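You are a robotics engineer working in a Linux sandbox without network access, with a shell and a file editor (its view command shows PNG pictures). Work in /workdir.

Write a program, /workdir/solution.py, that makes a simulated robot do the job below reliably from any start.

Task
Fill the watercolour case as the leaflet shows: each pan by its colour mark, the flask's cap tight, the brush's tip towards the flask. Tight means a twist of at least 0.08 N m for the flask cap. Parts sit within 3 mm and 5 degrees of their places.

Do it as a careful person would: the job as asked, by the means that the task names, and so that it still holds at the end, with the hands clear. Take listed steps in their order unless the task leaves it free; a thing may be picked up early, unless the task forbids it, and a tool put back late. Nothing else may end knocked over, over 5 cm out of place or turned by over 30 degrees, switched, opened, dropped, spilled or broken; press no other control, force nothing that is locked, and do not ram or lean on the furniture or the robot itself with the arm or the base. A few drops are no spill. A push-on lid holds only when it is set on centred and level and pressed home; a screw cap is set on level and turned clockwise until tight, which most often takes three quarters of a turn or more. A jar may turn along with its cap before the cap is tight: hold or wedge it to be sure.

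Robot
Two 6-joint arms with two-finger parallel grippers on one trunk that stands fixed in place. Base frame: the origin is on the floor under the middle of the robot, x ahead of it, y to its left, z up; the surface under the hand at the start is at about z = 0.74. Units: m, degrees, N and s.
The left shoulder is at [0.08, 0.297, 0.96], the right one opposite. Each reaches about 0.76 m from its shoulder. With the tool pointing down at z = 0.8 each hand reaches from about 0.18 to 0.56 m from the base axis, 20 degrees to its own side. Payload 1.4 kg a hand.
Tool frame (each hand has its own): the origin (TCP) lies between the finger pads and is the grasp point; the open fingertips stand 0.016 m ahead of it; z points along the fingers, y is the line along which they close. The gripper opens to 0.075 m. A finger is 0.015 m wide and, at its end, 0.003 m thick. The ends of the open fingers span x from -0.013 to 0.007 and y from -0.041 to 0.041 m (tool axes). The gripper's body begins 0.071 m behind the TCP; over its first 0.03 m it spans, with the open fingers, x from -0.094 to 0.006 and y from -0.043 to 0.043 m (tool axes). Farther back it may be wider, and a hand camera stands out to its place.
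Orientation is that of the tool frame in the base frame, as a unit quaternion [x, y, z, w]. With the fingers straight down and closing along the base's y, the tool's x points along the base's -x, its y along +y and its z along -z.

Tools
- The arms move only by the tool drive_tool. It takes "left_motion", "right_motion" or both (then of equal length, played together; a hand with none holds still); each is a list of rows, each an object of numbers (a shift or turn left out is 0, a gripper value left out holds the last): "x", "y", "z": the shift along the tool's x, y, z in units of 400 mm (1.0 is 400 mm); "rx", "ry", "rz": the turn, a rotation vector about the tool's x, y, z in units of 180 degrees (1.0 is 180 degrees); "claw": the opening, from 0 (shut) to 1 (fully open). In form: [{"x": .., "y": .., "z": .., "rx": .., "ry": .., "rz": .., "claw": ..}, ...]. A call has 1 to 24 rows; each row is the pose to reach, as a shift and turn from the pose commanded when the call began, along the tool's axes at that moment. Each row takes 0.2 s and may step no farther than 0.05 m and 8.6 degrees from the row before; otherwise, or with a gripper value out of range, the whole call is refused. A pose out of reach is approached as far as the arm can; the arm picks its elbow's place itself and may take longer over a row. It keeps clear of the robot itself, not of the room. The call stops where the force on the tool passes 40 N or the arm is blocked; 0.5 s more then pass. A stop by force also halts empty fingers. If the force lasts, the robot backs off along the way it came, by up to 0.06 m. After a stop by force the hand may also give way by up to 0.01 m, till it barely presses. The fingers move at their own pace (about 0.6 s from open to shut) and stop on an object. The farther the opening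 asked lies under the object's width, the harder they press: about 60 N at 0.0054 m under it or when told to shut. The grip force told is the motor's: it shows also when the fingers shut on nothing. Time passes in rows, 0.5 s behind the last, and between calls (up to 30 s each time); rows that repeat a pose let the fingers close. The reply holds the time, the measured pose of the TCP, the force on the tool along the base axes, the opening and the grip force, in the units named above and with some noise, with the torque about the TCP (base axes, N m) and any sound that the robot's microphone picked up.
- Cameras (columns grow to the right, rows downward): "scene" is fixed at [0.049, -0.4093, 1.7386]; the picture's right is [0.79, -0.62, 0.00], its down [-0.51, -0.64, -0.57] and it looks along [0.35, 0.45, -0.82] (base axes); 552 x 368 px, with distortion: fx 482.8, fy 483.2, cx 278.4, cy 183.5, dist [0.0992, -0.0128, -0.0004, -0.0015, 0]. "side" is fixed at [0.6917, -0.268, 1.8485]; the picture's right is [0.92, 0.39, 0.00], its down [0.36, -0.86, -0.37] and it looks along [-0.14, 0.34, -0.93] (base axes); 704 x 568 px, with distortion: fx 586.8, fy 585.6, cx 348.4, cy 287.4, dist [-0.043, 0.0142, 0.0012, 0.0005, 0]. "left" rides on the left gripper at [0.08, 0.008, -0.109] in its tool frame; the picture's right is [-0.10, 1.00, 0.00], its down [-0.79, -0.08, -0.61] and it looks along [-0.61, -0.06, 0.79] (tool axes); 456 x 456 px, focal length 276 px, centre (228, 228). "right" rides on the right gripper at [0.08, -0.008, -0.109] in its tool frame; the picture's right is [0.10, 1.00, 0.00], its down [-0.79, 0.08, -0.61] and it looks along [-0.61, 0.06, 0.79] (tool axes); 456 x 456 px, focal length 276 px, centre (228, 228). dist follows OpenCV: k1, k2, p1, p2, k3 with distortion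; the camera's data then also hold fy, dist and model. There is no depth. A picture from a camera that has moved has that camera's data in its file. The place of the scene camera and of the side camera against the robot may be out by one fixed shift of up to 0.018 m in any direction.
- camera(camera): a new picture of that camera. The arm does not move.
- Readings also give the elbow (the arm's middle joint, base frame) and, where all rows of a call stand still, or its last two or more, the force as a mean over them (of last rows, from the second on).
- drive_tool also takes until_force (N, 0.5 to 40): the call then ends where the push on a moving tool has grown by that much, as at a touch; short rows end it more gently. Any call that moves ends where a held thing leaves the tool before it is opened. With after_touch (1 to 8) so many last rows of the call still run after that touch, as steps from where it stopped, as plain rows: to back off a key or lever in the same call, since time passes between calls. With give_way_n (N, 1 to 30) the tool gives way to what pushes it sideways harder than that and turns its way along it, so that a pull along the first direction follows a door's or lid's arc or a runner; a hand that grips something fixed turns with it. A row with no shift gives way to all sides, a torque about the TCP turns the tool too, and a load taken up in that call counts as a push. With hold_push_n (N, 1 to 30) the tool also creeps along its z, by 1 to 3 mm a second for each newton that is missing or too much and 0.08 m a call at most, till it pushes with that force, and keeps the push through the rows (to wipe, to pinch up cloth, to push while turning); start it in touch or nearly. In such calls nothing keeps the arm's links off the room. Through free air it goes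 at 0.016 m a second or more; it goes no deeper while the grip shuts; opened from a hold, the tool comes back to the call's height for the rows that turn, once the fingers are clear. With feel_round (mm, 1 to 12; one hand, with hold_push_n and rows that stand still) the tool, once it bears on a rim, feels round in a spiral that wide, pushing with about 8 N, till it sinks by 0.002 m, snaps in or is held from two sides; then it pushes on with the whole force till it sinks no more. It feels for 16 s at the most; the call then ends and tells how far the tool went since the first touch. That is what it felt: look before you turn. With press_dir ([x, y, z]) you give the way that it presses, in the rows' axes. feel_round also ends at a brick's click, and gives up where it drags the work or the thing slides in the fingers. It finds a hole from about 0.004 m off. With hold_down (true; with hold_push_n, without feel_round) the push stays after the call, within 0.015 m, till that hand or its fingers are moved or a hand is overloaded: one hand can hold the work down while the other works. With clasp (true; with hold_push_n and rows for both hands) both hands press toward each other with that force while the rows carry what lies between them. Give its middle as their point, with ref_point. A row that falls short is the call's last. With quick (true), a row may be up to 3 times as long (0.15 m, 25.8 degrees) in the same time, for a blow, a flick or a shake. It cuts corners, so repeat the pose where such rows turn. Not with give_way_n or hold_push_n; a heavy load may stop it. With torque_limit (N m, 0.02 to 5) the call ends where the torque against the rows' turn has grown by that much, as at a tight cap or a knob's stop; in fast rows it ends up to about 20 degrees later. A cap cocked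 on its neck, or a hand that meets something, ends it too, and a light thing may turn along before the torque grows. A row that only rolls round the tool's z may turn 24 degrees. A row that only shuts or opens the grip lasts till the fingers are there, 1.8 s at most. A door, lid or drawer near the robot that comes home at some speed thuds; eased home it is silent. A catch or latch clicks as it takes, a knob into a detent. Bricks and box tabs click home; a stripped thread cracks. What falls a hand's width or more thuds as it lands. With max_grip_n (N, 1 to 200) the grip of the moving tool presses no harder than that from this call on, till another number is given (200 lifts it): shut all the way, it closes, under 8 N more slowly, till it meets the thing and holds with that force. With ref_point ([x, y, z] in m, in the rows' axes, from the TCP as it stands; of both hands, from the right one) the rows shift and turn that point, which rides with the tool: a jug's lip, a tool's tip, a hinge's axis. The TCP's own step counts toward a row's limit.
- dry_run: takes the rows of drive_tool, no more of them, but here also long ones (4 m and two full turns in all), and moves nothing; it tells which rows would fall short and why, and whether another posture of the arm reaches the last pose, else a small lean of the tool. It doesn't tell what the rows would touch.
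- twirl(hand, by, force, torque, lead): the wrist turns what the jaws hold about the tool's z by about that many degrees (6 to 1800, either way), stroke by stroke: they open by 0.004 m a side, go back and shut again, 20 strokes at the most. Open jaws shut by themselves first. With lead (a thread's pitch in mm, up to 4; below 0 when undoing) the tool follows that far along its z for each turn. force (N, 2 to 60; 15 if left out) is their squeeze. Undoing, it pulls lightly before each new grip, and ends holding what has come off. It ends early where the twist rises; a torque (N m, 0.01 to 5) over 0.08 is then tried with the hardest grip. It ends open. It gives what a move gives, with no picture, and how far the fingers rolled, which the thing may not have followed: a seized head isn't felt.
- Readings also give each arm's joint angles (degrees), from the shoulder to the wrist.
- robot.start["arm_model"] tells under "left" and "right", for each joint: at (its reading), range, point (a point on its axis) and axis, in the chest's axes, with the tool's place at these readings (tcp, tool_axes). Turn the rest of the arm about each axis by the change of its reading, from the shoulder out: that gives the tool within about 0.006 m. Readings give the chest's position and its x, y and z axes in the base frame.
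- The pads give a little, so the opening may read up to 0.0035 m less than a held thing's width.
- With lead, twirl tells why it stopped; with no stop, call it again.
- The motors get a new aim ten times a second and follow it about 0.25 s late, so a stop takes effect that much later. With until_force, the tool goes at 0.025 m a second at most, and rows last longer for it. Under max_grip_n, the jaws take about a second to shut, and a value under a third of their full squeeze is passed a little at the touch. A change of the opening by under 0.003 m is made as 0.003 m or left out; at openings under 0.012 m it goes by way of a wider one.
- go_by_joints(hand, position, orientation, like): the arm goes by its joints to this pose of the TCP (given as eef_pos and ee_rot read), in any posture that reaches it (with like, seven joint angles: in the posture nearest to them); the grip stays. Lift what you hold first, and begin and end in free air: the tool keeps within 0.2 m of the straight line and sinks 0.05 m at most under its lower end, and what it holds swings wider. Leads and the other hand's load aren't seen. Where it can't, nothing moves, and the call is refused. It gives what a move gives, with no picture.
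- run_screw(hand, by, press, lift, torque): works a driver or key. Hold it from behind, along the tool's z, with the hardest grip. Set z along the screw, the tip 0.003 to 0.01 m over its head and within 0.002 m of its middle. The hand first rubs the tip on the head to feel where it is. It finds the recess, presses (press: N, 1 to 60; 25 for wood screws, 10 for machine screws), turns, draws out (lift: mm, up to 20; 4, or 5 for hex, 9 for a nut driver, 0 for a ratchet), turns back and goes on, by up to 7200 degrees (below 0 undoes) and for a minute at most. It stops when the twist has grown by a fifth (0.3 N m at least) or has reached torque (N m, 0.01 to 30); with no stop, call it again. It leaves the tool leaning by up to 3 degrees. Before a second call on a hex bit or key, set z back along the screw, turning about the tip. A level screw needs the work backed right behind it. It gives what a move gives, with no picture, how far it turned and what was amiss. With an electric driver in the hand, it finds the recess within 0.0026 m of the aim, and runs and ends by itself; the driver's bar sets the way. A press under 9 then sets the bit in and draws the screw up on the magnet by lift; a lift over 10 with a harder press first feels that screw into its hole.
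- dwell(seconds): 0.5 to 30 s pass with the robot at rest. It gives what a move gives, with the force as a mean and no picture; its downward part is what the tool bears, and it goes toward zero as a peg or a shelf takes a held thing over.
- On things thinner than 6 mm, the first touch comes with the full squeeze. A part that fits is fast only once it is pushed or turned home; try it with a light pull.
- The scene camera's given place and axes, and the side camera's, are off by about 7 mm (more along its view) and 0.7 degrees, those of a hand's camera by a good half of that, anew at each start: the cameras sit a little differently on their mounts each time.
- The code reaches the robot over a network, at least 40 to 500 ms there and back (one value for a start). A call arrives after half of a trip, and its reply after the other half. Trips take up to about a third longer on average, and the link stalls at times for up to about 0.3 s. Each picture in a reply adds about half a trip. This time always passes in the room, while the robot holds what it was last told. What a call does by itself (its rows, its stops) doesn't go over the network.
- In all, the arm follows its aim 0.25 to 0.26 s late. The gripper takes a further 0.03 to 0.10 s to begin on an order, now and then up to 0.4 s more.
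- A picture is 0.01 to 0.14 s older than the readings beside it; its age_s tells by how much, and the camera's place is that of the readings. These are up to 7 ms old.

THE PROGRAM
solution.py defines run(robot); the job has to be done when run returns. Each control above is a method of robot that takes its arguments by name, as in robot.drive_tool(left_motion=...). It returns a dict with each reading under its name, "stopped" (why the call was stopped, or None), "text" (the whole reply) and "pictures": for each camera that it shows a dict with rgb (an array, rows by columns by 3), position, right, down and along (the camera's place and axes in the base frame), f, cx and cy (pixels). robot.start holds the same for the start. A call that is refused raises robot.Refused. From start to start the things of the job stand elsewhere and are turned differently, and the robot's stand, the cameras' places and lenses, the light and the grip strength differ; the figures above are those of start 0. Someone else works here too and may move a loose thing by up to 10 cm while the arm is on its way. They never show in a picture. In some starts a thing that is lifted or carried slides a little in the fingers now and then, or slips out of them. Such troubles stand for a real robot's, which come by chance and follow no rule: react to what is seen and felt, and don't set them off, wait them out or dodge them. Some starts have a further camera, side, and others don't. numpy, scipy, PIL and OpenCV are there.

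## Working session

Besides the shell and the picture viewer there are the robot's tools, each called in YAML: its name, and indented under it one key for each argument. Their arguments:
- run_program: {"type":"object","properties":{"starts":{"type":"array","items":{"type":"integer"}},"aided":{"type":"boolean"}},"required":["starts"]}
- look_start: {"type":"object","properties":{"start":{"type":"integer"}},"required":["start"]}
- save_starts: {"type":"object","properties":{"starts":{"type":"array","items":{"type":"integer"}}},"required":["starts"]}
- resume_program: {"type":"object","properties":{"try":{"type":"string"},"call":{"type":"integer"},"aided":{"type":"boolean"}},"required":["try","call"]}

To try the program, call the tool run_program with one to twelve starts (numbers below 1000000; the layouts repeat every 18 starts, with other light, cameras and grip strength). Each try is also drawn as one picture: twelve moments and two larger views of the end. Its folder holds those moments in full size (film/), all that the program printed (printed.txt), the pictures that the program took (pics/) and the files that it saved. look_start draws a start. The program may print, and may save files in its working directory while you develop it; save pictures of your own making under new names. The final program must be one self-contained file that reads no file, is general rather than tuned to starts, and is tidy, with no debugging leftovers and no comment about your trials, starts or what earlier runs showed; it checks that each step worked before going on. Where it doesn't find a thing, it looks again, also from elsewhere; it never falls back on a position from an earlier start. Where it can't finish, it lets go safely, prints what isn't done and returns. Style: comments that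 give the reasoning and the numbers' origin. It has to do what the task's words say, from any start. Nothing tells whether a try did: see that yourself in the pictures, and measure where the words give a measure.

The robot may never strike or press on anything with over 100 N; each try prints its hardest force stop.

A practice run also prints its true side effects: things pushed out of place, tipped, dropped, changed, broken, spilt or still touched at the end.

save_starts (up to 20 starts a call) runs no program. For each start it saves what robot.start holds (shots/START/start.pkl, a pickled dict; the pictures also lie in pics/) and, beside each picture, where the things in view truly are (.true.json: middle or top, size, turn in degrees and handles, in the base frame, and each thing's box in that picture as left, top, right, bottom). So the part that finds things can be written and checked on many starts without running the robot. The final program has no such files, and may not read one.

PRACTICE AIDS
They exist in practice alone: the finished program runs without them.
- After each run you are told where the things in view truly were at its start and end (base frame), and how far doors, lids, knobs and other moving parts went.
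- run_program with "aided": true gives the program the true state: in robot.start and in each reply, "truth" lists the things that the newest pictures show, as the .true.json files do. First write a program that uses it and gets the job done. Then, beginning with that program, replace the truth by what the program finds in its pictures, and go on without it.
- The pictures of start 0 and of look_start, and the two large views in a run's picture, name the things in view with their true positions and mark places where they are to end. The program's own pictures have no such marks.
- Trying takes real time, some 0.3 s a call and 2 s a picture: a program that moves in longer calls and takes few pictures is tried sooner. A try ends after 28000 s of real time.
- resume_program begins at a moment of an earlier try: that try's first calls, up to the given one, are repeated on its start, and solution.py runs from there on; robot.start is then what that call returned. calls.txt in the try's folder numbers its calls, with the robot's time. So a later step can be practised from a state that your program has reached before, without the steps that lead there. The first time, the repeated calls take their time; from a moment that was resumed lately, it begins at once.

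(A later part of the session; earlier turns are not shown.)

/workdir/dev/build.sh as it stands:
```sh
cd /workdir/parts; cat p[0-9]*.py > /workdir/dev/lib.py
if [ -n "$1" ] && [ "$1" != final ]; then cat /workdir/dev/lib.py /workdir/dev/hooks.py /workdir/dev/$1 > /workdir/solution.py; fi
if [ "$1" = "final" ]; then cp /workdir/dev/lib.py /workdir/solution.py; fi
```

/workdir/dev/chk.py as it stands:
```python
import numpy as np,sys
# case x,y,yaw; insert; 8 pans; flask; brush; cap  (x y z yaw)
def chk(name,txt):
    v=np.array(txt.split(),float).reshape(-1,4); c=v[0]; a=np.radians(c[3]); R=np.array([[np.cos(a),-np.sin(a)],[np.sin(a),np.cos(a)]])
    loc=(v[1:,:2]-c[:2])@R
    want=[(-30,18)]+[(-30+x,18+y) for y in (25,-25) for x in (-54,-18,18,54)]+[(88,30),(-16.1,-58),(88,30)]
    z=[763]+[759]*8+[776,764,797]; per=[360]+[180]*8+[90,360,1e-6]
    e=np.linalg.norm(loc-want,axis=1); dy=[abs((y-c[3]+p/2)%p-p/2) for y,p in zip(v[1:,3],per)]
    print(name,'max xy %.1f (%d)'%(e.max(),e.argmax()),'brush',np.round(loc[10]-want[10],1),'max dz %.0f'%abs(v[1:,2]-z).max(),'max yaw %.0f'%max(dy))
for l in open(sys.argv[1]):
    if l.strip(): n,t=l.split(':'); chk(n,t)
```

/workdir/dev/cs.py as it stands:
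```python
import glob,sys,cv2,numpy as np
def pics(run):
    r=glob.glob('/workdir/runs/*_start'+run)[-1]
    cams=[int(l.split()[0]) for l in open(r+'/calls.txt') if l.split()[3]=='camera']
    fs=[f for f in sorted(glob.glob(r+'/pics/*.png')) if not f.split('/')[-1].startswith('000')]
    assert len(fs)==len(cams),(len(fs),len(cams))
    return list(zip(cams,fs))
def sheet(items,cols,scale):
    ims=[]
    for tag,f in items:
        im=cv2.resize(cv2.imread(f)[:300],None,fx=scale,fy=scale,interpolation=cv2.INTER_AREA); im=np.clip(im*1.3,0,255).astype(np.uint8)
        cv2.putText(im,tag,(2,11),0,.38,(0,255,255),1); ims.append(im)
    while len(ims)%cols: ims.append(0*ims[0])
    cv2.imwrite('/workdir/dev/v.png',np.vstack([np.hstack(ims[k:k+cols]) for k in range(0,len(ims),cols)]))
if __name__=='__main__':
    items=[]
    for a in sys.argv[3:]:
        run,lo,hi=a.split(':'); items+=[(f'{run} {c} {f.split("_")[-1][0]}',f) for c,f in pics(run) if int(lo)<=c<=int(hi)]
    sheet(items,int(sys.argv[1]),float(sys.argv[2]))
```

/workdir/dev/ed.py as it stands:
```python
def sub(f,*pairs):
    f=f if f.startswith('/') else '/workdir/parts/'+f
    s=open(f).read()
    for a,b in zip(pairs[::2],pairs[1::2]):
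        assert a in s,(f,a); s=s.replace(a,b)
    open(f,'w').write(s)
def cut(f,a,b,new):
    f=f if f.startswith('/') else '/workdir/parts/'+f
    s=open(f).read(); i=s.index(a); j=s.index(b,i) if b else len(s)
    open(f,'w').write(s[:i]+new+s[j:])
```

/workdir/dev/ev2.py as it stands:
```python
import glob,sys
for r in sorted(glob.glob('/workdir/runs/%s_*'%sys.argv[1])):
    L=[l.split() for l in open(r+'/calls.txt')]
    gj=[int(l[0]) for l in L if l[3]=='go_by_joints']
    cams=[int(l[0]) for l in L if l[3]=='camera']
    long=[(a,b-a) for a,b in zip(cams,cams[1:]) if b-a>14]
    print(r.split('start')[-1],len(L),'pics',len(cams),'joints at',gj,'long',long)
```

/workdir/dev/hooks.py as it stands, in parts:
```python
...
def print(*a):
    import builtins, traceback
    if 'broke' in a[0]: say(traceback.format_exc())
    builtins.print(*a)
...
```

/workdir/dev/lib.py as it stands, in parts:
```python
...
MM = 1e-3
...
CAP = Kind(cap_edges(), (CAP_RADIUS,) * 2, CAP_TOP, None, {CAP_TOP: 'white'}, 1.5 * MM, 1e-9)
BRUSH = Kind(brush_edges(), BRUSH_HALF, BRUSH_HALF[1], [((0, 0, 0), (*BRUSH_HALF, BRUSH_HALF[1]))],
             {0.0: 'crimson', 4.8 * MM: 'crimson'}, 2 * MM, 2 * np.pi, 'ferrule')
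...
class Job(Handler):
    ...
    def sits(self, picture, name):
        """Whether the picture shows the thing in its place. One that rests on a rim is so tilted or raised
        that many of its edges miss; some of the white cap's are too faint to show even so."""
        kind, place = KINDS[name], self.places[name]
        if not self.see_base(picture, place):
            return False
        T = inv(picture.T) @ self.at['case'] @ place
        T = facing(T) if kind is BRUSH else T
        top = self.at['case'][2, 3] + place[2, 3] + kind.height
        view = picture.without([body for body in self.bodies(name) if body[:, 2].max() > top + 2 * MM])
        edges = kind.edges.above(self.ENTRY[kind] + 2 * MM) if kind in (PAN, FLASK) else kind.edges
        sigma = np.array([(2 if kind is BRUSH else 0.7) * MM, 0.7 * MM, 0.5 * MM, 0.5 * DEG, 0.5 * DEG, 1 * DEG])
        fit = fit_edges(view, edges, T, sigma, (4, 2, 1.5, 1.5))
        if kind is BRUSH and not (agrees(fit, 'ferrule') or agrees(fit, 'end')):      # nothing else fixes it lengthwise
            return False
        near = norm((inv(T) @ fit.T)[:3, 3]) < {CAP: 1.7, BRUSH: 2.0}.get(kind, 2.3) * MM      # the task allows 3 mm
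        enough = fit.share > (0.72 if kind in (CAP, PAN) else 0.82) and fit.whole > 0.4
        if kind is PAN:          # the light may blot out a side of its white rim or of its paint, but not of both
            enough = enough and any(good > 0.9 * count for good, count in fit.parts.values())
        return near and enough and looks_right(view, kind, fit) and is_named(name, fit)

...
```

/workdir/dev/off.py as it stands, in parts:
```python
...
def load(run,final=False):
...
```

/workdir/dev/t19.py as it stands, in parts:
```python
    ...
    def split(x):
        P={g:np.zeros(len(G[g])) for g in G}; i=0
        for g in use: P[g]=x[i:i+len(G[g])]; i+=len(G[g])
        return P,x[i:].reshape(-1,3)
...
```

```bash
cd /workdir/dev; cat > e1.py <<'E'
from ed import *
sub('p8_steps.py',
'''{CAP: 1.7, BRUSH: 2.0}.get(kind, 2.3) * MM      # the task allows 3 mm''',
'''(1.7 if kind in (CAP, BRUSH) else 2.3) * MM      # the task allows 3 mm''')
E
python e1.py; sh build.sh final; awk 'length>120' lib.py; cd ..; cp solution.py dev/solution_v4.py; diff dev/solution_v3.py solution.py; python -c "import solution"
```

```text
2090c2090
<         near = norm((inv(T) @ fit.T)[:3, 3]) < {CAP: 1.7, BRUSH: 2.0}.get(kind, 2.3) * MM      # the task allows 3 mm
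---
>         near = norm((inv(T) @ fit.T)[:3, 3]) < (1.7 if kind in (CAP, BRUSH) else 2.3) * MM      # the task allows 3 mm
```

run_program:
  starts: [207,208,209,210,211,212]

```text
start 207: the program ran to its end; ended at 934 s after 488 calls; force stops 0; side effects: none; picture: runs/073_start207/film.png
truly, at the start (base frame, m): watercolour case middle [0.6, 0.014, 0.752], turned -19.0 degrees; pan insert middle [0.591, 0.251, 0.751], turned -12.0 degrees; paint pan middle [0.391, -0.184, 0.747], turned -122.0 degrees; paint pan middle [0.345, 0.266, 0.747], turned 86.0 degrees; paint pan middle [0.463, 0.42, 0.747], turned 20.0 degrees; paint pan middle [0.296, -0.289, 0.747], turned -30.0 degrees; paint pan middle [0.404, 0.281, 0.747], turned -16.0 degrees; paint pan middle [0.382, 0.04, 0.747], turned -83.0 degrees; paint pan middle [0.414, -0.245, 0.747], turned -23.0 degrees; paint pan middle [0.348, 0.358, 0.747], turned -5.0 degrees; water flask middle [0.55, -0.147, 0.764], turned 170.0 degrees; wash brush middle [0.663, -0.202, 0.757], turned -119.0 degrees; flask cap middle [0.538, -0.225, 0.747], turned 153.0 degrees
truly, at the end (base frame, m): watercolour case middle [0.375, 0.04, 0.752], turned -75.0 degrees; pan insert middle [0.385, 0.073, 0.763], turned -75.0 degrees; paint pan middle [0.395, 0.132, 0.759], turned -75.0 degrees; paint pan middle [0.404, 0.097, 0.759], turned 105.0 degrees; paint pan middle [0.413, 0.063, 0.759], turned -75.0 degrees; paint pan middle [0.422, 0.028, 0.759], turned -75.0 degrees; paint pan middle [0.346, 0.119, 0.759], turned -75.0 degrees; paint pan middle [0.355, 0.085, 0.759], turned 105.0 degrees; paint pan middle [0.365, 0.05, 0.759], turned 105.0 degrees; paint pan middle [0.374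, 0.014, 0.759], turned -75.0 degrees; water flask middle [0.427, -0.037, 0.776], turned -77.0 degrees; wash brush middle [0.314, 0.042, 0.764], turned -75.0 degrees; flask cap middle [0.427, -0.037, 0.797], turned -47.0 degrees
The case is filled.

start 208: the program ran to its end; ended at 897 s after 411 calls; force stops 0; side effects: none; picture: runs/073_start208/film.png
truly, at the start (base frame, m): watercolour case middle [0.533, -0.101, 0.752], turned -19.0 degrees; pan insert middle [0.599, 0.159, 0.751], turned -108.0 degrees; paint pan middle [0.344, -0.226, 0.747], turned -67.0 degrees; paint pan middle [0.459, 0.122, 0.747], turned -81.0 degrees; paint pan middle [0.323, 0.244, 0.747], turned -74.0 degrees; paint pan middle [0.382, -0.287, 0.747], turned 57.0 degrees; paint pan middle [0.404, 0.092, 0.747], turned -146.0 degrees; paint pan middle [0.441, -0.281, 0.747], turned 32.0 degrees; paint pan middle [0.417, -0.349, 0.747], turned -140.0 degrees; paint pan middle [0.245, 0.094, 0.747], turned 97.0 degrees; water flask middle [0.519, -0.294, 0.764], turned -100.0 degrees; wash brush middle [0.595, -0.346, 0.757], turned -113.0 degrees; flask cap middle [0.492, -0.398, 0.747], turned -79.0 degrees; brush rest middle [0.598, -0.339, 0.748], turned -113.0 degrees
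truly, at the end (base frame, m): watercolour case middle [0.399, -0.084, 0.752], turned -49.0 degrees; pan insert middle [0.393, -0.049, 0.763], turned -49.0 degrees; paint pan middle [0.377, 0.008, 0.759], turned -49.0 degrees; paint pan middle [0.401, -0.019, 0.759], turned -49.0 degrees; paint pan middle [0.424, -0.047, 0.759], turned -49.0 degrees; paint pan middle [0.447, -0.074, 0.759], turned 131.0 degrees; paint pan middle [0.339, -0.024, 0.759], turned 131.0 degrees; paint pan middle [0.363, -0.052, 0.759], turned 131.0 degrees; paint pan middle [0.386, -0.078, 0.759], turned 131.0 degrees; paint pan middle [0.409, -0.106, 0.759], turned 131.0 degrees; water flask middle [0.48, -0.131, 0.776], turned 130.0 degrees; wash brush middle [0.346, -0.11, 0.764], turned -49.0 degrees; flask cap middle [0.48, -0.131, 0.797], turned 171.0 degrees
The case is filled.

start 209: the program ran to its end; ended at 828 s after 443 calls; force stops 0; side effects: none; picture: runs/073_start209/film.png
truly, at the start (base frame, m): watercolour case middle [0.601, -0.021, 0.752], turned 147.0 degrees; pan insert middle [0.626, 0.294, 0.751], turned -105.0 degrees; paint pan middle [0.506, -0.268, 0.747], turned 163.0 degrees; paint pan middle [0.411, 0.108, 0.747], turned 59.0 degrees; paint pan middle [0.482, 0.32, 0.747], turned -1.0 degrees; paint pan middle [0.499, -0.389, 0.747], turned -30.0 degrees; paint pan middle [0.49, 0.167, 0.747], turned -59.0 degrees; paint pan middle [0.628, -0.213, 0.747], turned -78.0 degrees; paint pan middle [0.331, -0.203, 0.747], turned -7.0 degrees; paint pan middle [0.333, 0.141, 0.747], turned 118.0 degrees; water flask middle [0.569, -0.264, 0.764], turned 34.0 degrees; wash brush middle [0.668, -0.31, 0.757], turned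 -126.0 degrees; flask cap middle [0.543, -0.334, 0.747], turned 8.0 degrees
truly, at the end (base frame, m): watercolour case middle [0.37, -0.024, 0.752], turned 173.0 degrees; pan insert middle [0.398, -0.046, 0.763], turned 173.0 degrees; paint pan middle [0.448, -0.077, 0.759], turned 173.0 degrees; paint pan middle [0.412, -0.072, 0.759], turned -7.0 degrees; paint pan middle [0.376, -0.068, 0.759], turned 173.0 degrees; paint pan middle [0.341, -0.064, 0.759], turned -7.0 degrees; paint pan middle [0.454, -0.027, 0.759], turned 173.0 degrees; paint pan middle [0.418, -0.023, 0.759], turned -7.0 degrees; paint pan middle [0.383, -0.019, 0.759], turned -7.0 degrees; paint pan middle [0.348, -0.014, 0.759], turned -7.0 degrees; water flask middle [0.279, -0.043, 0.776], turned 81.0 degrees; wash brush middle [0.391, 0.032, 0.764], turned 173.0 degrees; flask cap middle [0.279, -0.043, 0.797], turned 2.0 degrees
The case is filled.

start 210: the program ran to its end; ended at 944 s after 454 calls; force stops 0; side effects: none; picture: runs/073_start210/film.png
truly, at the start (base frame, m): watercolour case middle [0.528, 0.024, 0.752], turned 6.0 degrees; pan insert middle [0.592, 0.222, 0.751], turned 0.0 degrees; paint pan middle [0.541, -0.201, 0.747], turned -59.0 degrees; paint pan middle [0.484, 0.366, 0.747], turned -102.0 degrees; paint pan middle [0.33, 0.382, 0.747], turned -53.0 degrees; paint pan middle [0.441, -0.316, 0.747], turned 160.0 degrees; paint pan middle [0.432, 0.153, 0.747], turned 125.0 degrees; paint pan middle [0.362, -0.142, 0.747], turned -146.0 degrees; paint pan middle [0.412, -0.207, 0.747], turned 110.0 degrees; paint pan middle [0.363, 0.297, 0.747], turned 29.0 degrees; water flask middle [0.493, -0.115, 0.764],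 turned -83.0 degrees; wash brush middle [0.615, -0.193, 0.757], turned -63.0 degrees; flask cap middle [0.562, -0.307, 0.747], turned -80.0 degrees
truly, at the end (base frame, m): watercolour case middle [0.37, -0.026, 0.752], turned -61.0 degrees; pan insert middle [0.371, 0.009, 0.763], turned -62.0 degrees; paint pan middle [0.367, 0.068, 0.759], turned -61.0 degrees; paint pan middle [0.385, 0.036, 0.759], turned -62.0 degrees; paint pan middle [0.402, 0.005, 0.759], turned -62.0 degrees; paint pan middle [0.419, -0.027, 0.759], turned 118.0 degrees; paint pan middle [0.323, 0.045, 0.759], turned 118.0 degrees; paint pan middle [0.341, 0.013, 0.759], turned -62.0 degrees; paint pan middle [0.358, -0.018, 0.759], turned 118.0 degrees; paint pan middle [0.375, -0.05, 0.759], turned 118.0 degrees; water flask middle [0.439, -0.089, 0.776], turned 28.0 degrees; wash brush middle [0.311, -0.04, 0.764], turned -62.0 degrees; flask cap middle [0.439, -0.089, 0.797], turned 135.0 degrees
The case is filled.

start 211: the program ran to its end; ended at 874 s after 459 calls; force stops 0; side effects: none; picture: runs/073_start211/film.png
truly, at the start (base frame, m): watercolour case middle [0.59, -0.098, 0.752], turned 178.0 degrees; pan insert middle [0.639, 0.163, 0.751], turned -85.0 degrees; paint pan middle [0.275, -0.239, 0.747], turned 90.0 degrees; paint pan middle [0.529, 0.045, 0.747], turned -1.0 degrees; paint pan middle [0.301, 0.192, 0.747], turned 30.0 degrees; paint pan middle [0.314, -0.335, 0.747], turned 30.0 degrees; paint pan middle [0.349, -0.028, 0.747], turned -135.0 degrees; paint pan middle [0.537, -0.31, 0.747], turned 51.0 degrees; paint pan middle [0.429, -0.339, 0.747], turned -90.0 degrees; paint pan middle [0.479, 0.249,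 0.747], turned 41.0 degrees; water flask middle [0.597, -0.28, 0.764], turned 146.0 degrees; wash brush middle [0.699, -0.281, 0.757], turned -75.0 degrees; flask cap middle [0.441, -0.26, 0.747], turned 115.0 degrees; brush rest middle [0.697, -0.273, 0.748], turned -75.0 degrees
truly, at the end (base frame, m): watercolour case middle [0.361, -0.083, 0.752], turned 175.0 degrees; pan insert middle [0.39, -0.103, 0.763], turned 175.0 degrees; paint pan middle [0.442, -0.132, 0.759], turned 175.0 degrees; paint pan middle [0.406, -0.129, 0.759], turned -5.0 degrees; paint pan middle [0.37, -0.126, 0.759], turned -5.0 degrees; paint pan middle [0.334, -0.124, 0.759], turned 175.0 degrees; paint pan middle [0.446, -0.082, 0.759], turned 175.0 degrees; paint pan middle [0.41, -0.079, 0.759], turned 175.0 degrees; paint pan middle [0.374, -0.077, 0.759], turned -4.0 degrees; paint pan middle [0.337, -0.073, 0.759], turned -5.0 degrees; water flask middle [0.271, -0.105, 0.776], turned -96.0 degrees; wash brush middle [0.382, -0.026, 0.764], turned 175.0 degrees; flask cap middle [0.271, -0.105, 0.797], turned -122.0 degrees
The case is filled.

start 212: the program ran to its end; ended at 834 s after 456 calls; force stops 0; side effects: none; picture: runs/073_start212/film.png
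truly, at the start (base frame, m): watercolour case middle [0.562, 0.071, 0.752], turned -89.0 degrees; pan insert middle [0.568, 0.425, 0.751], turned -153.0 degrees; paint pan middle [0.447, -0.172, 0.747], turned -77.0 degrees; paint pan middle [0.312, 0.17, 0.747], turned -47.0 degrees; paint pan middle [0.397, 0.34, 0.747], turned 180.0 degrees; paint pan middle [0.582, -0.37, 0.747], turned -93.0 degrees; paint pan middle [0.274, 0.104, 0.747], turned -109.0 degrees; paint pan middle [0.373, -0.033, 0.747], turned -75.0 degrees; paint pan middle [0.448, -0.333, 0.747], turned -43.0 degrees; paint pan middle [0.521, 0.255, 0.747], turned 132.0 degrees; water flask middle [0.514, -0.112, 0.764], turned 125.0 degrees; wash brush middle [0.626, -0.192, 0.757], turned -111.0 degrees; flask cap middle [0.393, -0.139, 0.747], turned -54.0 degrees
truly, at the end (base frame, m): watercolour case middle [0.365, 0.043, 0.752], turned -78.0 degrees; pan insert middle [0.376, 0.076, 0.763], turned -78.0 degrees; paint pan middle [0.39, 0.134, 0.759], turned -78.0 degrees; paint pan middle [0.397, 0.099, 0.759], turned 102.0 degrees; paint pan middle [0.404, 0.063, 0.759], turned 102.0 degrees; paint pan middle [0.412, 0.028, 0.759], turned -78.0 degrees; paint pan middle [0.34, 0.123, 0.759], turned -78.0 degrees; paint pan middle [0.348, 0.088, 0.759], turned 102.0 degrees; paint pan middle [0.355, 0.053, 0.759], turned 102.0 degrees; paint pan middle [0.362, 0.019, 0.759], turned 102.0 degrees; water flask middle [0.413, -0.037, 0.776], turned -170.0 degrees; wash brush middle [0.305, 0.047, 0.764], turned -78.0 degrees; flask cap middle [0.413, -0.037, 0.797], turned 116.0 degrees
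The case is filled.
```

```bash
cd /workdir; cat > dev/ends073.txt <<'E'
207: 375 40 752 -75 385 73 763 -75 395 132 759 -75 404 97 759 105 413 63 759 -75 422 28 759 -75 346 119 759 -75 355 85 759 105 365 50 759 105 374 14 759 -75 427 -37 776 -77 314 42 764 -75 427 -37 797 -47
208: 399 -84 752 -49 393 -49 763 -49 377 8 759 -49 401 -19 759 -49 424 -47 759 -49 447 -74 759 131 339 -24 759 131 363 -52 759 131 386 -78 759 131 409 -106 759 131 480 -131 776 130 346 -110 764 -49 480 -131 797 171
209: 370 -24 752 173 398 -46 763 173 448 -77 759 173 412 -72 759 -7 376 -68 759 173 341 -64 759 -7 454 -27 759 173 418 -23 759 -7 383 -19 759 -7 348 -14 759 -7 279 -43 776 81 391 32 764 173 279 -43 797 2
210: 370 -26 752 -61 371 9 763 -62 367 68 759 -61 385 36 759 -62 402 5 759 -62 419 -27 759 118 323 45 759 118 341 13 759 -62 358 -18 759 118 375 -50 759 118 439 -89 776 28 311 -40 764 -62 439 -89 797 135
211: 361 -83 752 175 390 -103 763 175 442 -132 759 175 406 -129 759 -5 370 -126 759 -5 334 -124 759 175 446 -82 759 175 410 -79 759 175 374 -77 759 -4 337 -73 759 -5 271 -105 776 -96 382 -26 764 175 271 -105 797 -122
212: 365 43 752 -78 376 76 763 -78 390 134 759 -78 397 99 759 102 404 63 759 102 412 28 759 -78 340 123 759 -78 348 88 759 102 355 53 759 102 362 19 759 102 413 -37 776 -170 305 47 764 -78 413 -37 797 116
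E
python dev/chk.py dev/ends073.txt; python dev/ev2.py 073; cd dev; python t61.py ends073.txt
```

```text
207 max xy 1.7 (10) brush [-1.6 -0.4] max dz 0 max yaw 2
208 max xy 1.5 (7) brush [1.  0.9] max dz 0 max yaw 1
209 max xy 2.1 (10) brush [ 2.1 -0.1] max dz 0 max yaw 2
210 max xy 1.1 (2) brush [-0.3 -0.4] max dz 0 max yaw 1
211 max xy 1.6 (1) brush [ 0.1 -0.6] max dz 0 max yaw 1
212 max xy 1.5 (8) brush [-0.3  0.1] max dz 0 max yaw 2
207 488 pics 102 joints at [460, 485] long [(344, 27), (371, 90)]
208 411 pics 98 joints at [391] long [(331, 61)]
209 443 pics 102 joints at [412] long [(348, 65)]
210 454 pics 104 joints at [430] long [(361, 70)]
211 459 pics 114 joints at [395] long [(339, 57)]
212 456 pics 108 joints at [431, 453] long [(372, 60)]
207 true -1.6 487: -1.6 (214,0.80,1.00)
208 true 1.0 410: 0.9 (231,0.83,0.99)
209 true 2.1 442: 1.4 (197,0.88,0.97)
210 true -0.3 453: 0.3 (228,0.81,0.97)
211 true 0.1 458: -0.2 (192,0.90,0.99)
212 true -0.3 455: -0.6 (202,0.80,0.98)
```

run_program:
  starts: [213,214,215,216,217,218]

```text
start 213: the program ran to its end; ended at 948 s after 430 calls; force stops 0; side effects: none; picture: runs/074_start213/film.png
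truly, at the start (base frame, m): watercolour case middle [0.546, 0.076, 0.752], turned -171.0 degrees; pan insert middle [0.602, 0.377, 0.751], turned -89.0 degrees; paint pan middle [0.323, -0.195, 0.747], turned 37.0 degrees; paint pan middle [0.308, 0.122, 0.747], turned 122.0 degrees; paint pan middle [0.316, 0.313, 0.747], turned 31.0 degrees; paint pan middle [0.548, -0.364, 0.747], turned -152.0 degrees; paint pan middle [0.254, 0.064, 0.747], turned 118.0 degrees; paint pan middle [0.333, -0.049, 0.747], turned -171.0 degrees; paint pan middle [0.362, -0.141, 0.747], turned 104.0 degrees; paint pan middle [0.463, 0.285, 0.747], turned 113.0 degrees; water flask middle [0.475, -0.087, 0.764], turned -93.0 degrees; wash brush middle [0.611, -0.117, 0.757], turned -122.0 degrees; flask cap middle [0.429, -0.261, 0.747], turned -82.0 degrees; brush rest middle [0.615, -0.109, 0.748], turned -122.0 degrees
truly, at the end (base frame, m): watercolour case middle [0.429, 0.047, 0.752], turned -139.0 degrees; pan insert middle [0.464, 0.053, 0.763], turned -139.0 degrees; paint pan middle [0.521, 0.069, 0.759], turned 41.0 degrees; paint pan middle [0.494, 0.045, 0.759], turned 41.0 degrees; paint pan middle [0.466, 0.022, 0.759], turned 41.0 degrees; paint pan middle [0.439, -0.002, 0.759], turned -139.0 degrees; paint pan middle [0.488, 0.107, 0.759], turned -139.0 degrees; paint pan middle [0.461, 0.083, 0.759], turned -139.0 degrees; paint pan middle [0.434, 0.059, 0.759], turned 41.0 degrees; paint pan middle [0.406, 0.037, 0.759], turned 41.0 degrees; water flask middle [0.382, -0.034, 0.776], turned -49.0 degrees; wash brush middle [0.404, 0.102, 0.764], turned -139.0 degrees; flask cap middle [0.382, -0.034, 0.797], turned 82.0 degrees
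The case is filled.

start 214: the program ran to its end; ended at 1017 s after 499 calls; force stops 0; side effects: none; picture: runs/074_start214/film.png
truly, at the start (base frame, m): watercolour case middle [0.612, -0.115, 0.752], turned -1.0 degrees; pan insert middle [0.631, 0.133, 0.751], turned 7.0 degrees; paint pan middle [0.413, -0.339, 0.747], turned 51.0 degrees; paint pan middle [0.285, 0.05, 0.747], turned 126.0 degrees; paint pan middle [0.405, 0.217, 0.747], turned 107.0 degrees; paint pan middle [0.419, -0.481, 0.747], turned 2.0 degrees; paint pan middle [0.449, 0.124, 0.747], turned 133.0 degrees; paint pan middle [0.401, -0.166, 0.747], turned -104.0 degrees; paint pan middle [0.368, -0.434, 0.747], turned -8.0 degrees; paint pan middle [0.5, 0.184, 0.747], turned -3.0 degrees; water flask middle [0.496, -0.269, 0.764], turned -83.0 degrees; wash brush middle [0.669, -0.31, 0.757], turned -80.0 degrees; flask cap middle [0.476, -0.412, 0.747], turned -170.0 degrees
truly, at the end (base frame, m): watercolour case middle [0.368, -0.086, 0.752], turned -4.0 degrees; pan insert middle [0.339, -0.065, 0.763], turned -5.0 degrees; paint pan middle [0.287, -0.037, 0.759], turned 176.0 degrees; paint pan middle [0.323, -0.039, 0.759], turned 176.0 degrees; paint pan middle [0.359, -0.042, 0.759], turned 175.0 degrees; paint pan middle [0.395, -0.045, 0.759], turned 176.0 degrees; paint pan middle [0.283, -0.086, 0.759], turned -5.0 degrees; paint pan middle [0.319, -0.089, 0.759], turned 175.0 degrees; paint pan middle [0.355, -0.092, 0.759], turned -4.0 degrees; paint pan middle [0.391, -0.095, 0.759], turned -5.0 degrees; water flask middle [0.458, -0.063, 0.776], turned 84.0 degrees; wash brush middle [0.346, -0.143, 0.764], turned -5.0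 degrees; flask cap middle [0.458, -0.063, 0.797], turned 9.0 degrees
The case is filled.

start 215: the program ran to its end; ended at 877 s after 481 calls; force stops 0; side effects: none; picture: runs/074_start215/film.png
truly, at the start (base frame, m): watercolour case middle [0.501, 0.108, 0.752], turned -99.0 degrees; pan insert middle [0.686, 0.134, 0.751], turned 86.0 degrees; paint pan middle [0.356, -0.159, 0.747], turned 123.0 degrees; paint pan middle [0.273, 0.257, 0.747], turned -33.0 degrees; paint pan middle [0.528, 0.356, 0.747], turned 48.0 degrees; paint pan middle [0.303, -0.23, 0.747], turned -103.0 degrees; paint pan middle [0.313, 0.093, 0.747], turned 173.0 degrees; paint pan middle [0.498, -0.164, 0.747], turned -98.0 degrees; paint pan middle [0.568, -0.252, 0.747], turned -85.0 degrees; paint pan middle [0.446, 0.413, 0.747], turned -46.0 degrees; water flask middle [0.528, -0.084, 0.764], turned 173.0 degrees; wash brush middle [0.688, -0.116, 0.757], turned -112.0 degrees; flask cap middle [0.479, -0.084, 0.747], turned -92.0 degrees
truly, at the end (base frame, m): watercolour case middle [0.363, 0.017, 0.752], turned -97.0 degrees; pan insert middle [0.384, 0.045, 0.763], turned -97.0 degrees; paint pan middle [0.415, 0.095, 0.759], turned -97.0 degrees; paint pan middle [0.411, 0.06, 0.759], turned -97.0 degrees; paint pan middle [0.406, 0.024, 0.759], turned 83.0 degrees; paint pan middle [0.402, -0.012, 0.759], turned -97.0 degrees; paint pan middle [0.365, 0.101, 0.759], turned -97.0 degrees; paint pan middle [0.361, 0.066, 0.759], turned -97.0 degrees; paint pan middle [0.356, 0.03, 0.759], turned -97.0 degrees; paint pan middle [0.353, -0.006, 0.759], turned -97.0 degrees; water flask middle [0.381, -0.074, 0.776], turned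 -98.0 degrees; wash brush middle [0.307, 0.042, 0.764], turned -97.0 degrees; flask cap middle [0.381, -0.074, 0.797], turned -97.0 degrees
The case is filled.

start 216: the program ran to its end; ended at 880 s after 471 calls; force stops 0; side effects: none; picture: runs/074_start216/film.png
truly, at the start (base frame, m): watercolour case middle [0.559, 0.084, 0.752], turned -81.0 degrees; pan insert middle [0.685, 0.38, 0.751], turned -135.0 degrees; paint pan middle [0.43, -0.175, 0.747], turned -92.0 degrees; paint pan middle [0.344, 0.266, 0.747], turned -132.0 degrees; paint pan middle [0.479, 0.376, 0.747], turned 111.0 degrees; paint pan middle [0.485, -0.216, 0.747], turned 139.0 degrees; paint pan middle [0.38, 0.209, 0.747], turned 167.0 degrees; paint pan middle [0.415, -0.031, 0.747], turned 119.0 degrees; paint pan middle [0.399, -0.229, 0.747], turned 82.0 degrees; paint pan middle [0.449, 0.323, 0.747], turned 117.0 degrees; water flask middle [0.551, -0.119, 0.764], turned 71.0 degrees; wash brush middle [0.641, -0.136, 0.757], turned -53.0 degrees; flask cap middle [0.621, -0.259, 0.747], turned 102.0 degrees
truly, at the end (base frame, m): watercolour case middle [0.366, 0.017, 0.752], turned -71.0 degrees; pan insert middle [0.373, 0.051, 0.763], turned -71.0 degrees; paint pan middle [0.379, 0.11, 0.759], turned -71.0 degrees; paint pan middle [0.391, 0.076, 0.759], turned -71.0 degrees; paint pan middle [0.402, 0.042, 0.759], turned 109.0 degrees; paint pan middle [0.414, 0.008, 0.759], turned 109.0 degrees; paint pan middle [0.332, 0.094, 0.759], turned 109.0 degrees; paint pan middle [0.343, 0.06, 0.759], turned -71.0 degrees; paint pan middle [0.355, 0.026, 0.759], turned 109.0 degrees; paint pan middle [0.367, -0.009, 0.759],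 turned 109.0 degrees; water flask middle [0.424, -0.056, 0.776], turned -162.0 degrees; wash brush middle [0.306, 0.012, 0.764], turned -71.0 degrees; flask cap middle [0.424, -0.056, 0.797], turned -63.0 degrees
The case is filled.

start 217: the program ran to its end; ended at 840 s after 452 calls; force stops 0; side effects: none; picture: runs/074_start217/film.png
truly, at the start (base frame, m): watercolour case middle [0.503, -0.053, 0.752], turned -90.0 degrees; pan insert middle [0.536, 0.179, 0.751], turned 88.0 degrees; paint pan middle [0.381, -0.251, 0.747], turned -66.0 degrees; paint pan middle [0.336, 0.085, 0.747], turned 123.0 degrees; paint pan middle [0.434, 0.413, 0.747], turned 128.0 degrees; paint pan middle [0.368, -0.392, 0.747], turned -49.0 degrees; paint pan middle [0.377, 0.028, 0.747], turned -114.0 degrees; paint pan middle [0.359, -0.128, 0.747], turned 23.0 degrees; paint pan middle [0.269, -0.209, 0.747], turned -127.0 degrees; paint pan middle [0.423, 0.279, 0.747], turned -160.0 degrees; water flask middle [0.476, -0.241, 0.764], turned -91.0 degrees; wash brush middle [0.614, -0.29, 0.757], turned -73.0 degrees; flask cap middle [0.543, -0.251, 0.747], turned 139.0 degrees
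truly, at the end (base frame, m): watercolour case middle [0.363, -0.077, 0.752], turned -68.0 degrees; pan insert middle [0.368, -0.042, 0.763], turned -69.0 degrees; paint pan middle [0.372, 0.018, 0.759], turned -68.0 degrees; paint pan middle [0.385, -0.016, 0.759], turned 111.0 degrees; paint pan middle [0.399, -0.049, 0.759], turned 112.0 degrees; paint pan middle [0.412, -0.083, 0.759], turned -69.0 degrees; paint pan middle [0.326, -0.001, 0.759], turned -68.0 degrees; paint pan middle [0.339, -0.034, 0.759], turned 112.0 degrees; paint pan middle [0.352, -0.067, 0.759], turned 112.0 degrees; paint pan middle [0.365, -0.101, 0.759], turned 111.0 degrees; water flask middle [0.423, -0.147, 0.776], turned -70.0 degrees; wash brush middle [0.303, -0.084, 0.764], turned -68.0 degrees; flask cap middle [0.423, -0.147, 0.797], turned -21.0 degrees
The case is filled.

start 218: the program ran to its end; ended at 1044 s after 509 calls; force stops 0; side effects: none; picture: runs/074_start218/film.png
truly, at the start (base frame, m): watercolour case middle [0.708, -0.102, 0.752], turned 19.0 degrees; pan insert middle [0.726, 0.267, 0.751], turned -176.0 degrees; paint pan middle [0.434, -0.282, 0.747], turned -96.0 degrees; paint pan middle [0.389, -0.007, 0.747], turned 66.0 degrees; paint pan middle [0.562, 0.121, 0.747], turned -52.0 degrees; paint pan middle [0.504, -0.489, 0.747], turned 92.0 degrees; paint pan middle [0.434, -0.117, 0.747], turned 0.0 degrees; paint pan middle [0.514, -0.215, 0.747], turned -25.0 degrees; paint pan middle [0.564, -0.294, 0.747], turned -110.0 degrees; paint pan middle [0.457, 0.125, 0.747], turned 175.0 degrees; water flask middle [0.656, -0.284, 0.764], turned 94.0 degrees; wash brush middle [0.77, -0.343, 0.757],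 turned -116.0 degrees; flask cap middle [0.546, -0.422, 0.747], turned 16.0 degrees
truly, at the end (base frame, m): watercolour case middle [0.367, -0.089, 0.752], turned 65.0 degrees; pan insert middle [0.339, -0.108, 0.763], turned 65.0 degrees; paint pan middle [0.293, -0.147, 0.759], turned -115.0 degrees; paint pan middle [0.308, -0.114, 0.759], turned 65.0 degrees; paint pan middle [0.323, -0.082, 0.759], turned -115.0 degrees; paint pan middle [0.338, -0.049, 0.759], turned 65.0 degrees; paint pan middle [0.339, -0.168, 0.759], turned 66.0 degrees; paint pan middle [0.354, -0.135, 0.759], turned 66.0 degrees; paint pan middle [0.369, -0.102, 0.759], turned -114.0 degrees; paint pan middle [0.384, -0.07, 0.759], turned -115.0 degrees; water flask middle [0.377, 0.004, 0.776], turned 64.0 degrees; wash brush middle [0.413, -0.129, 0.764], turned 65.0 degrees; flask cap middle [0.377, 0.004, 0.797], turned -67.0 degrees
The case is filled.
```

```bash
cd /workdir; cat > dev/ends074.txt <<'E'
213: 429 47 752 -139 464 53 763 -139 521 69 759 41 494 45 759 41 466 22 759 41 439 -2 759 -139 488 107 759 -139 461 83 759 -139 434 59 759 41 406 37 759 41 382 -34 776 -49 404 102 764 -139 382 -34 797 82
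214: 368 -86 752 -4 339 -65 763 -5 287 -37 759 176 323 -39 759 176 359 -42 759 175 395 -45 759 176 283 -86 759 -5 319 -89 759 175 355 -92 759 -4 391 -95 759 -5 458 -63 776 84 346 -143 764 -5 458 -63 797 9
215: 363 17 752 -97 384 45 763 -97 415 95 759 -97 411 60 759 -97 406 24 759 83 402 -12 759 -97 365 101 759 -97 361 66 759 -97 356 30 759 -97 353 -6 759 -97 381 -74 776 -98 307 42 764 -97 381 -74 797 -97
216: 366 17 752 -71 373 51 763 -71 379 110 759 -71 391 76 759 -71 402 42 759 109 414 8 759 109 332 94 759 109 343 60 759 -71 355 26 759 109 367 -9 759 109 424 -56 776 -162 306 12 764 -71 424 -56 797 -63
217: 363 -77 752 -68 368 -42 763 -69 372 18 759 -68 385 -16 759 111 399 -49 759 112 412 -83 759 -69 326 -1 759 -68 339 -34 759 112 352 -67 759 112 365 -101 759 111 423 -147 776 -70 303 -84 764 -68 423 -147 797 -21
218: 367 -89 752 65 339 -108 763 65 293 -147 759 -115 308 -114 759 65 323 -82 759 -115 338 -49 759 65 339 -168 759 66 354 -135 759 66 369 -102 759 -114 384 -70 759 -115 377 4 776 64 413 -129 764 65 377 4 797 -67
E
python dev/chk.py dev/ends074.txt; python dev/ev2.py 074; cat dev/ev2.py; cd dev; python t61.py ends074.txt
```

```text
213 max xy 1.3 (7) brush [-1.1  0.1] max dz 0 max yaw 0
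214 max xy 1.9 (10) brush [-1.9 -0.4] max dz 0 max yaw 2
215 max xy 2.0 (10) brush [-1.9 -0.6] max dz 0 max yaw 1
216 max xy 1.3 (10) brush [ 1.3 -0.4] max dz 0 max yaw 1
217 max xy 1.5 (7) brush [ 0.1 -0.3] max dz 0 max yaw 2
218 max xy 1.2 (5) brush [-0.7 -0.6] max dz 0 max yaw 1
213 430 pics 103 joints at [397, 424] long [(340, 58)]
214 499 pics 104 joints at [471] long [(375, 97)]
215 481 pics 114 joints at [447, 478] long [(388, 60)]
216 471 pics 109 joints at [441, 468] long [(380, 62)]
217 452 pics 106 joints at [426] long [(368, 59)]
218 509 pics 121 joints at [443, 506] long [(379, 65)]
import glob,sys
for r in sorted(glob.glob('/workdir/runs/%s_*'%sys.argv[1])):
    L=[l.split() for l in open(r+'/calls.txt')]
    gj=[int(l[0]) for l in L if l[3]=='go_by_joints']
    cams=[int(l[0]) for l in L if l[3]=='camera']
    long=[(a,b-a) for a,b in zip(cams,cams[1:]) if b-a>14]
    print(r.split('start')[-1],len(L),'pics',len(cams),'joints at',gj,'long',long)
213 true -1.1 426: -1.0 (228,0.79,1.00)
214 true -1.9 498: 1.7 (159,0.60,1.00)
215 true -1.9 480: -1.6 (214,0.84,1.00)
216 true 1.3
217 true 0.1 451: 1.0 (242,0.86,0.96)
218 true -0.7 501: -1.2 (235,1.00,0.99)
```

```bash
cd /workdir; cat > dev/seq.py <<'E'
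import sys,json,numpy as np,cv2
sys.path.insert(0,'/workdir/dev')
from cs import pics
# per picture: side, and whether the fingers are closed on something (by calls between pictures)
for n in sys.argv[1:]:
    P=pics(n); out=[]; last=0
    for c,f in P:
        d=json.load(open(f[:-3]+'json')); z=d['position'][2]
        out.append((f'|{c}' if c//50!=last//50 else '')+(f'+{c-last-1}' if c-last>3 else '')+(f.split('_')[-1][0].upper() if z>0.965 else f.split('_')[-1][0])); last=c
    print(n,' '.join(out[22:]))
E
python dev/seq.py 207 208 211 | cut -c1-700; python dev/cs.py 12 0.29 218:60:520
```

```text
207 l |50l l l +4r r r R r r R r r +4r +3r +6L l |104+10L l l l l l +3r R r r r +4l +5l l +8l |152r +5r r +8r +3l +4l l +5l l +5l |201+3l +5l +4r +5r r +7r +3l +5l l |251+8l r +5r r +5r r +5r +3r +5r +4l +5l |302l +7l +3r +3r +3r +6r +3r +5r +4r |371+26r |461+89R r r r +7r r r +5L
208 r |51r r r +3l l L l l l l l +3R r +12R r r r |101r r +4l l l l l l +3l l l +8l +3r +5r r |156+6r +3l +3l l +7l l +4l l +7l +3r |201r r +4r +8r +3l l +3l +7l +4r r +3r |255+5r r +5r +3r +8r +4l +4l l +7l |303+4r r +3r +7r r +5r +3r |392+60R r r |400r +7r R
211 r |52r r r +3l l l L l l l l l l l +6R r |104+12R r r r r r +4l l l l l l +3l +3l l +8l |154+4r r +4r r +8r +3l l l +8l l |200+4l l +8l +3r +4r +3r +8r r r r |250+7r r +4r +3r +8r r r +3r +5r +4l l l |306+7l +4r r +3r +7r r +5r +3r |396+56R r |405+5r +8r r r r r +3r +4r r r R r +5r r |451r +4r R
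```

View /workdir/dev/v.png

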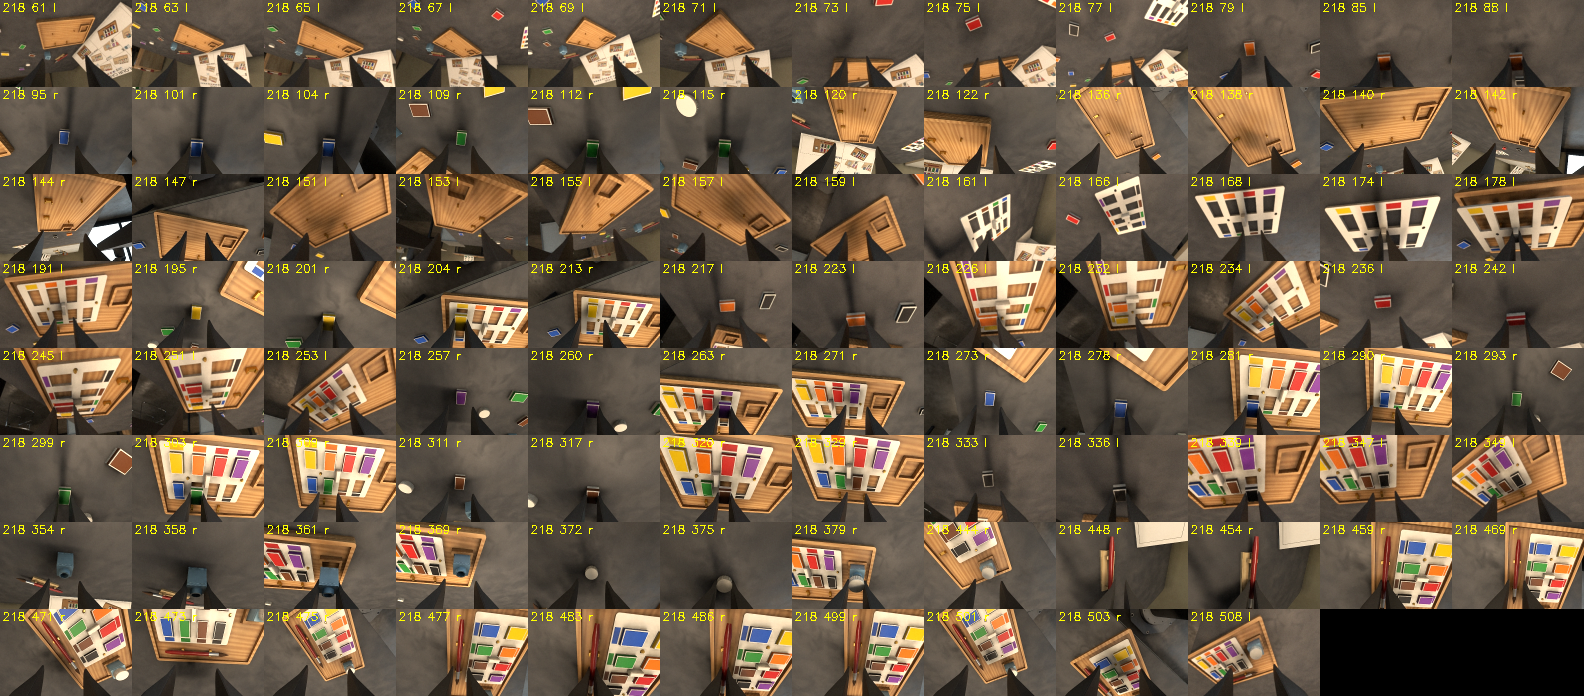

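```bash
cd /workdir; python dev/cs.py 14 0.25 207:66:520 211:76:520; cp dev/v.png /tmp/a.png; python dev/cs.py 14 0.25 214:70:520 215:70:520; cp dev/v.png /tmp/b.png
```

```text
(no output)
```

View /tmp/a.png

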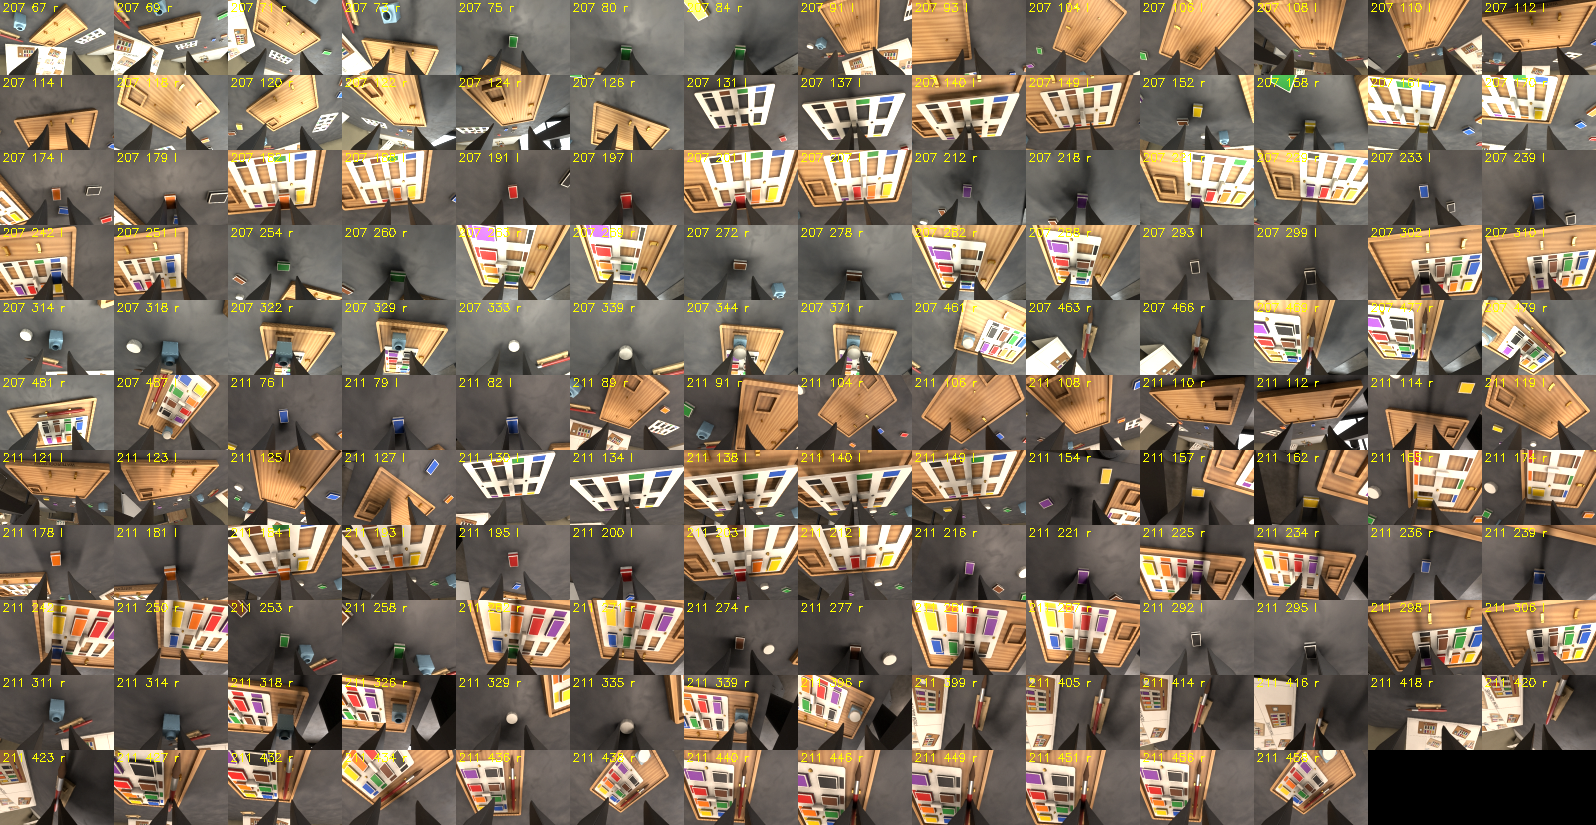

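View /tmp/b.png

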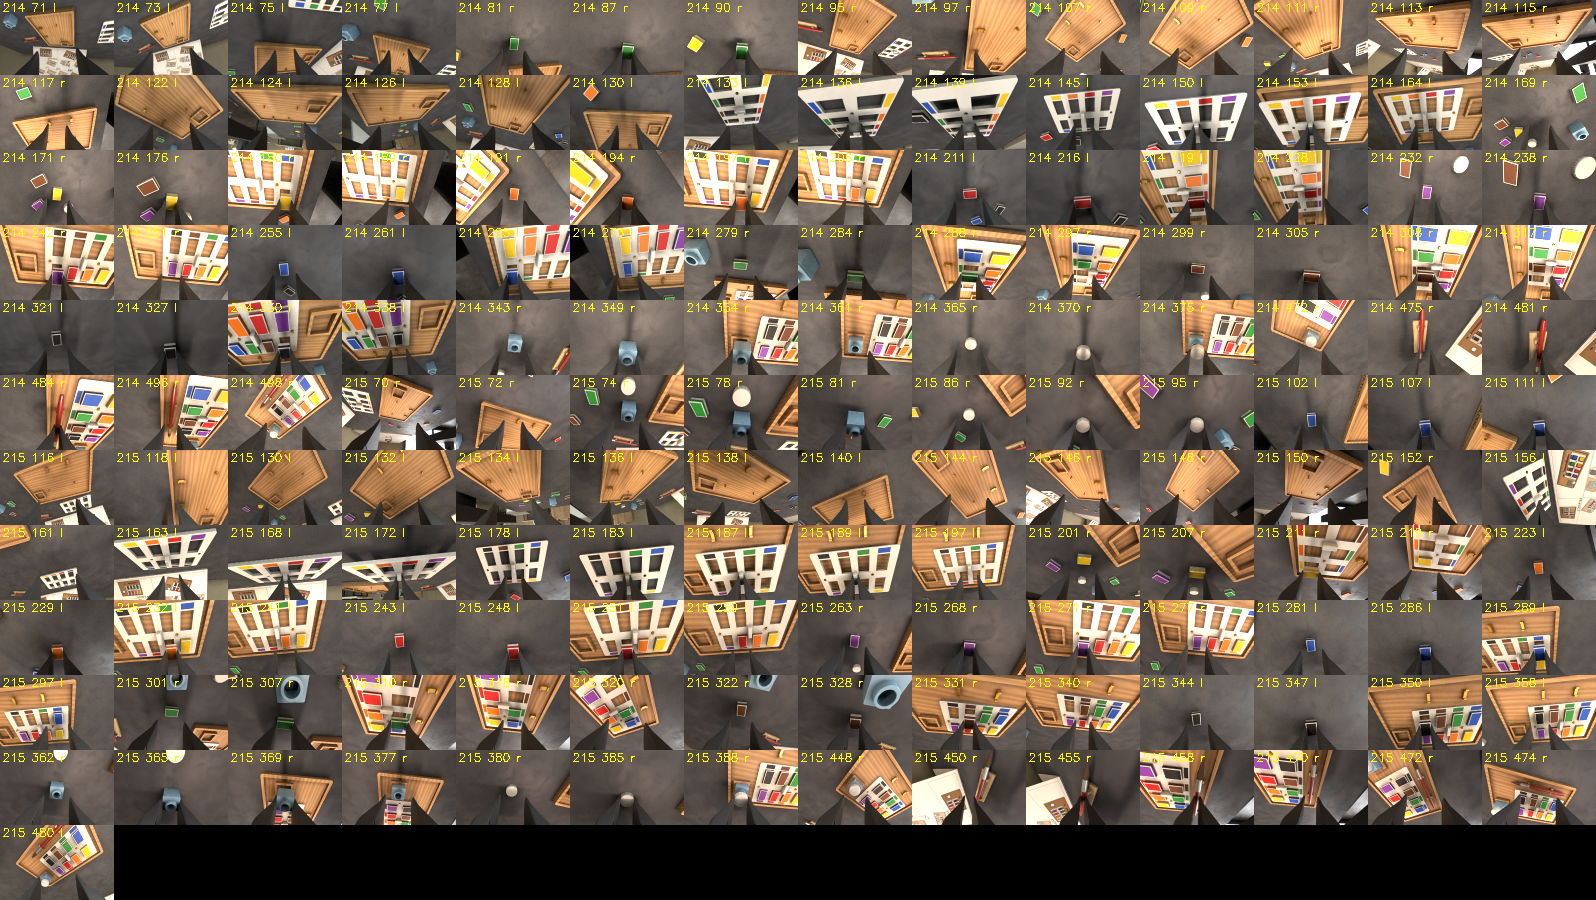

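```bash
cd /workdir; python dev/cs.py 4 0.7 211:399:427; cp dev/v.png /tmp/c.png; python dev/cs.py 14 0.25 208:50:520 209:66:520; cp dev/v.png /tmp/a.png; python dev/cs.py 14 0.25 210:66:520 212:66:520; cp dev/v.png /tmp/b.png;  python dev/cs.py 14 0.25 213:66:520 216:66:520 217:66:520; cp dev/v.png /tmp/d.png
```

```text
(no output)
```

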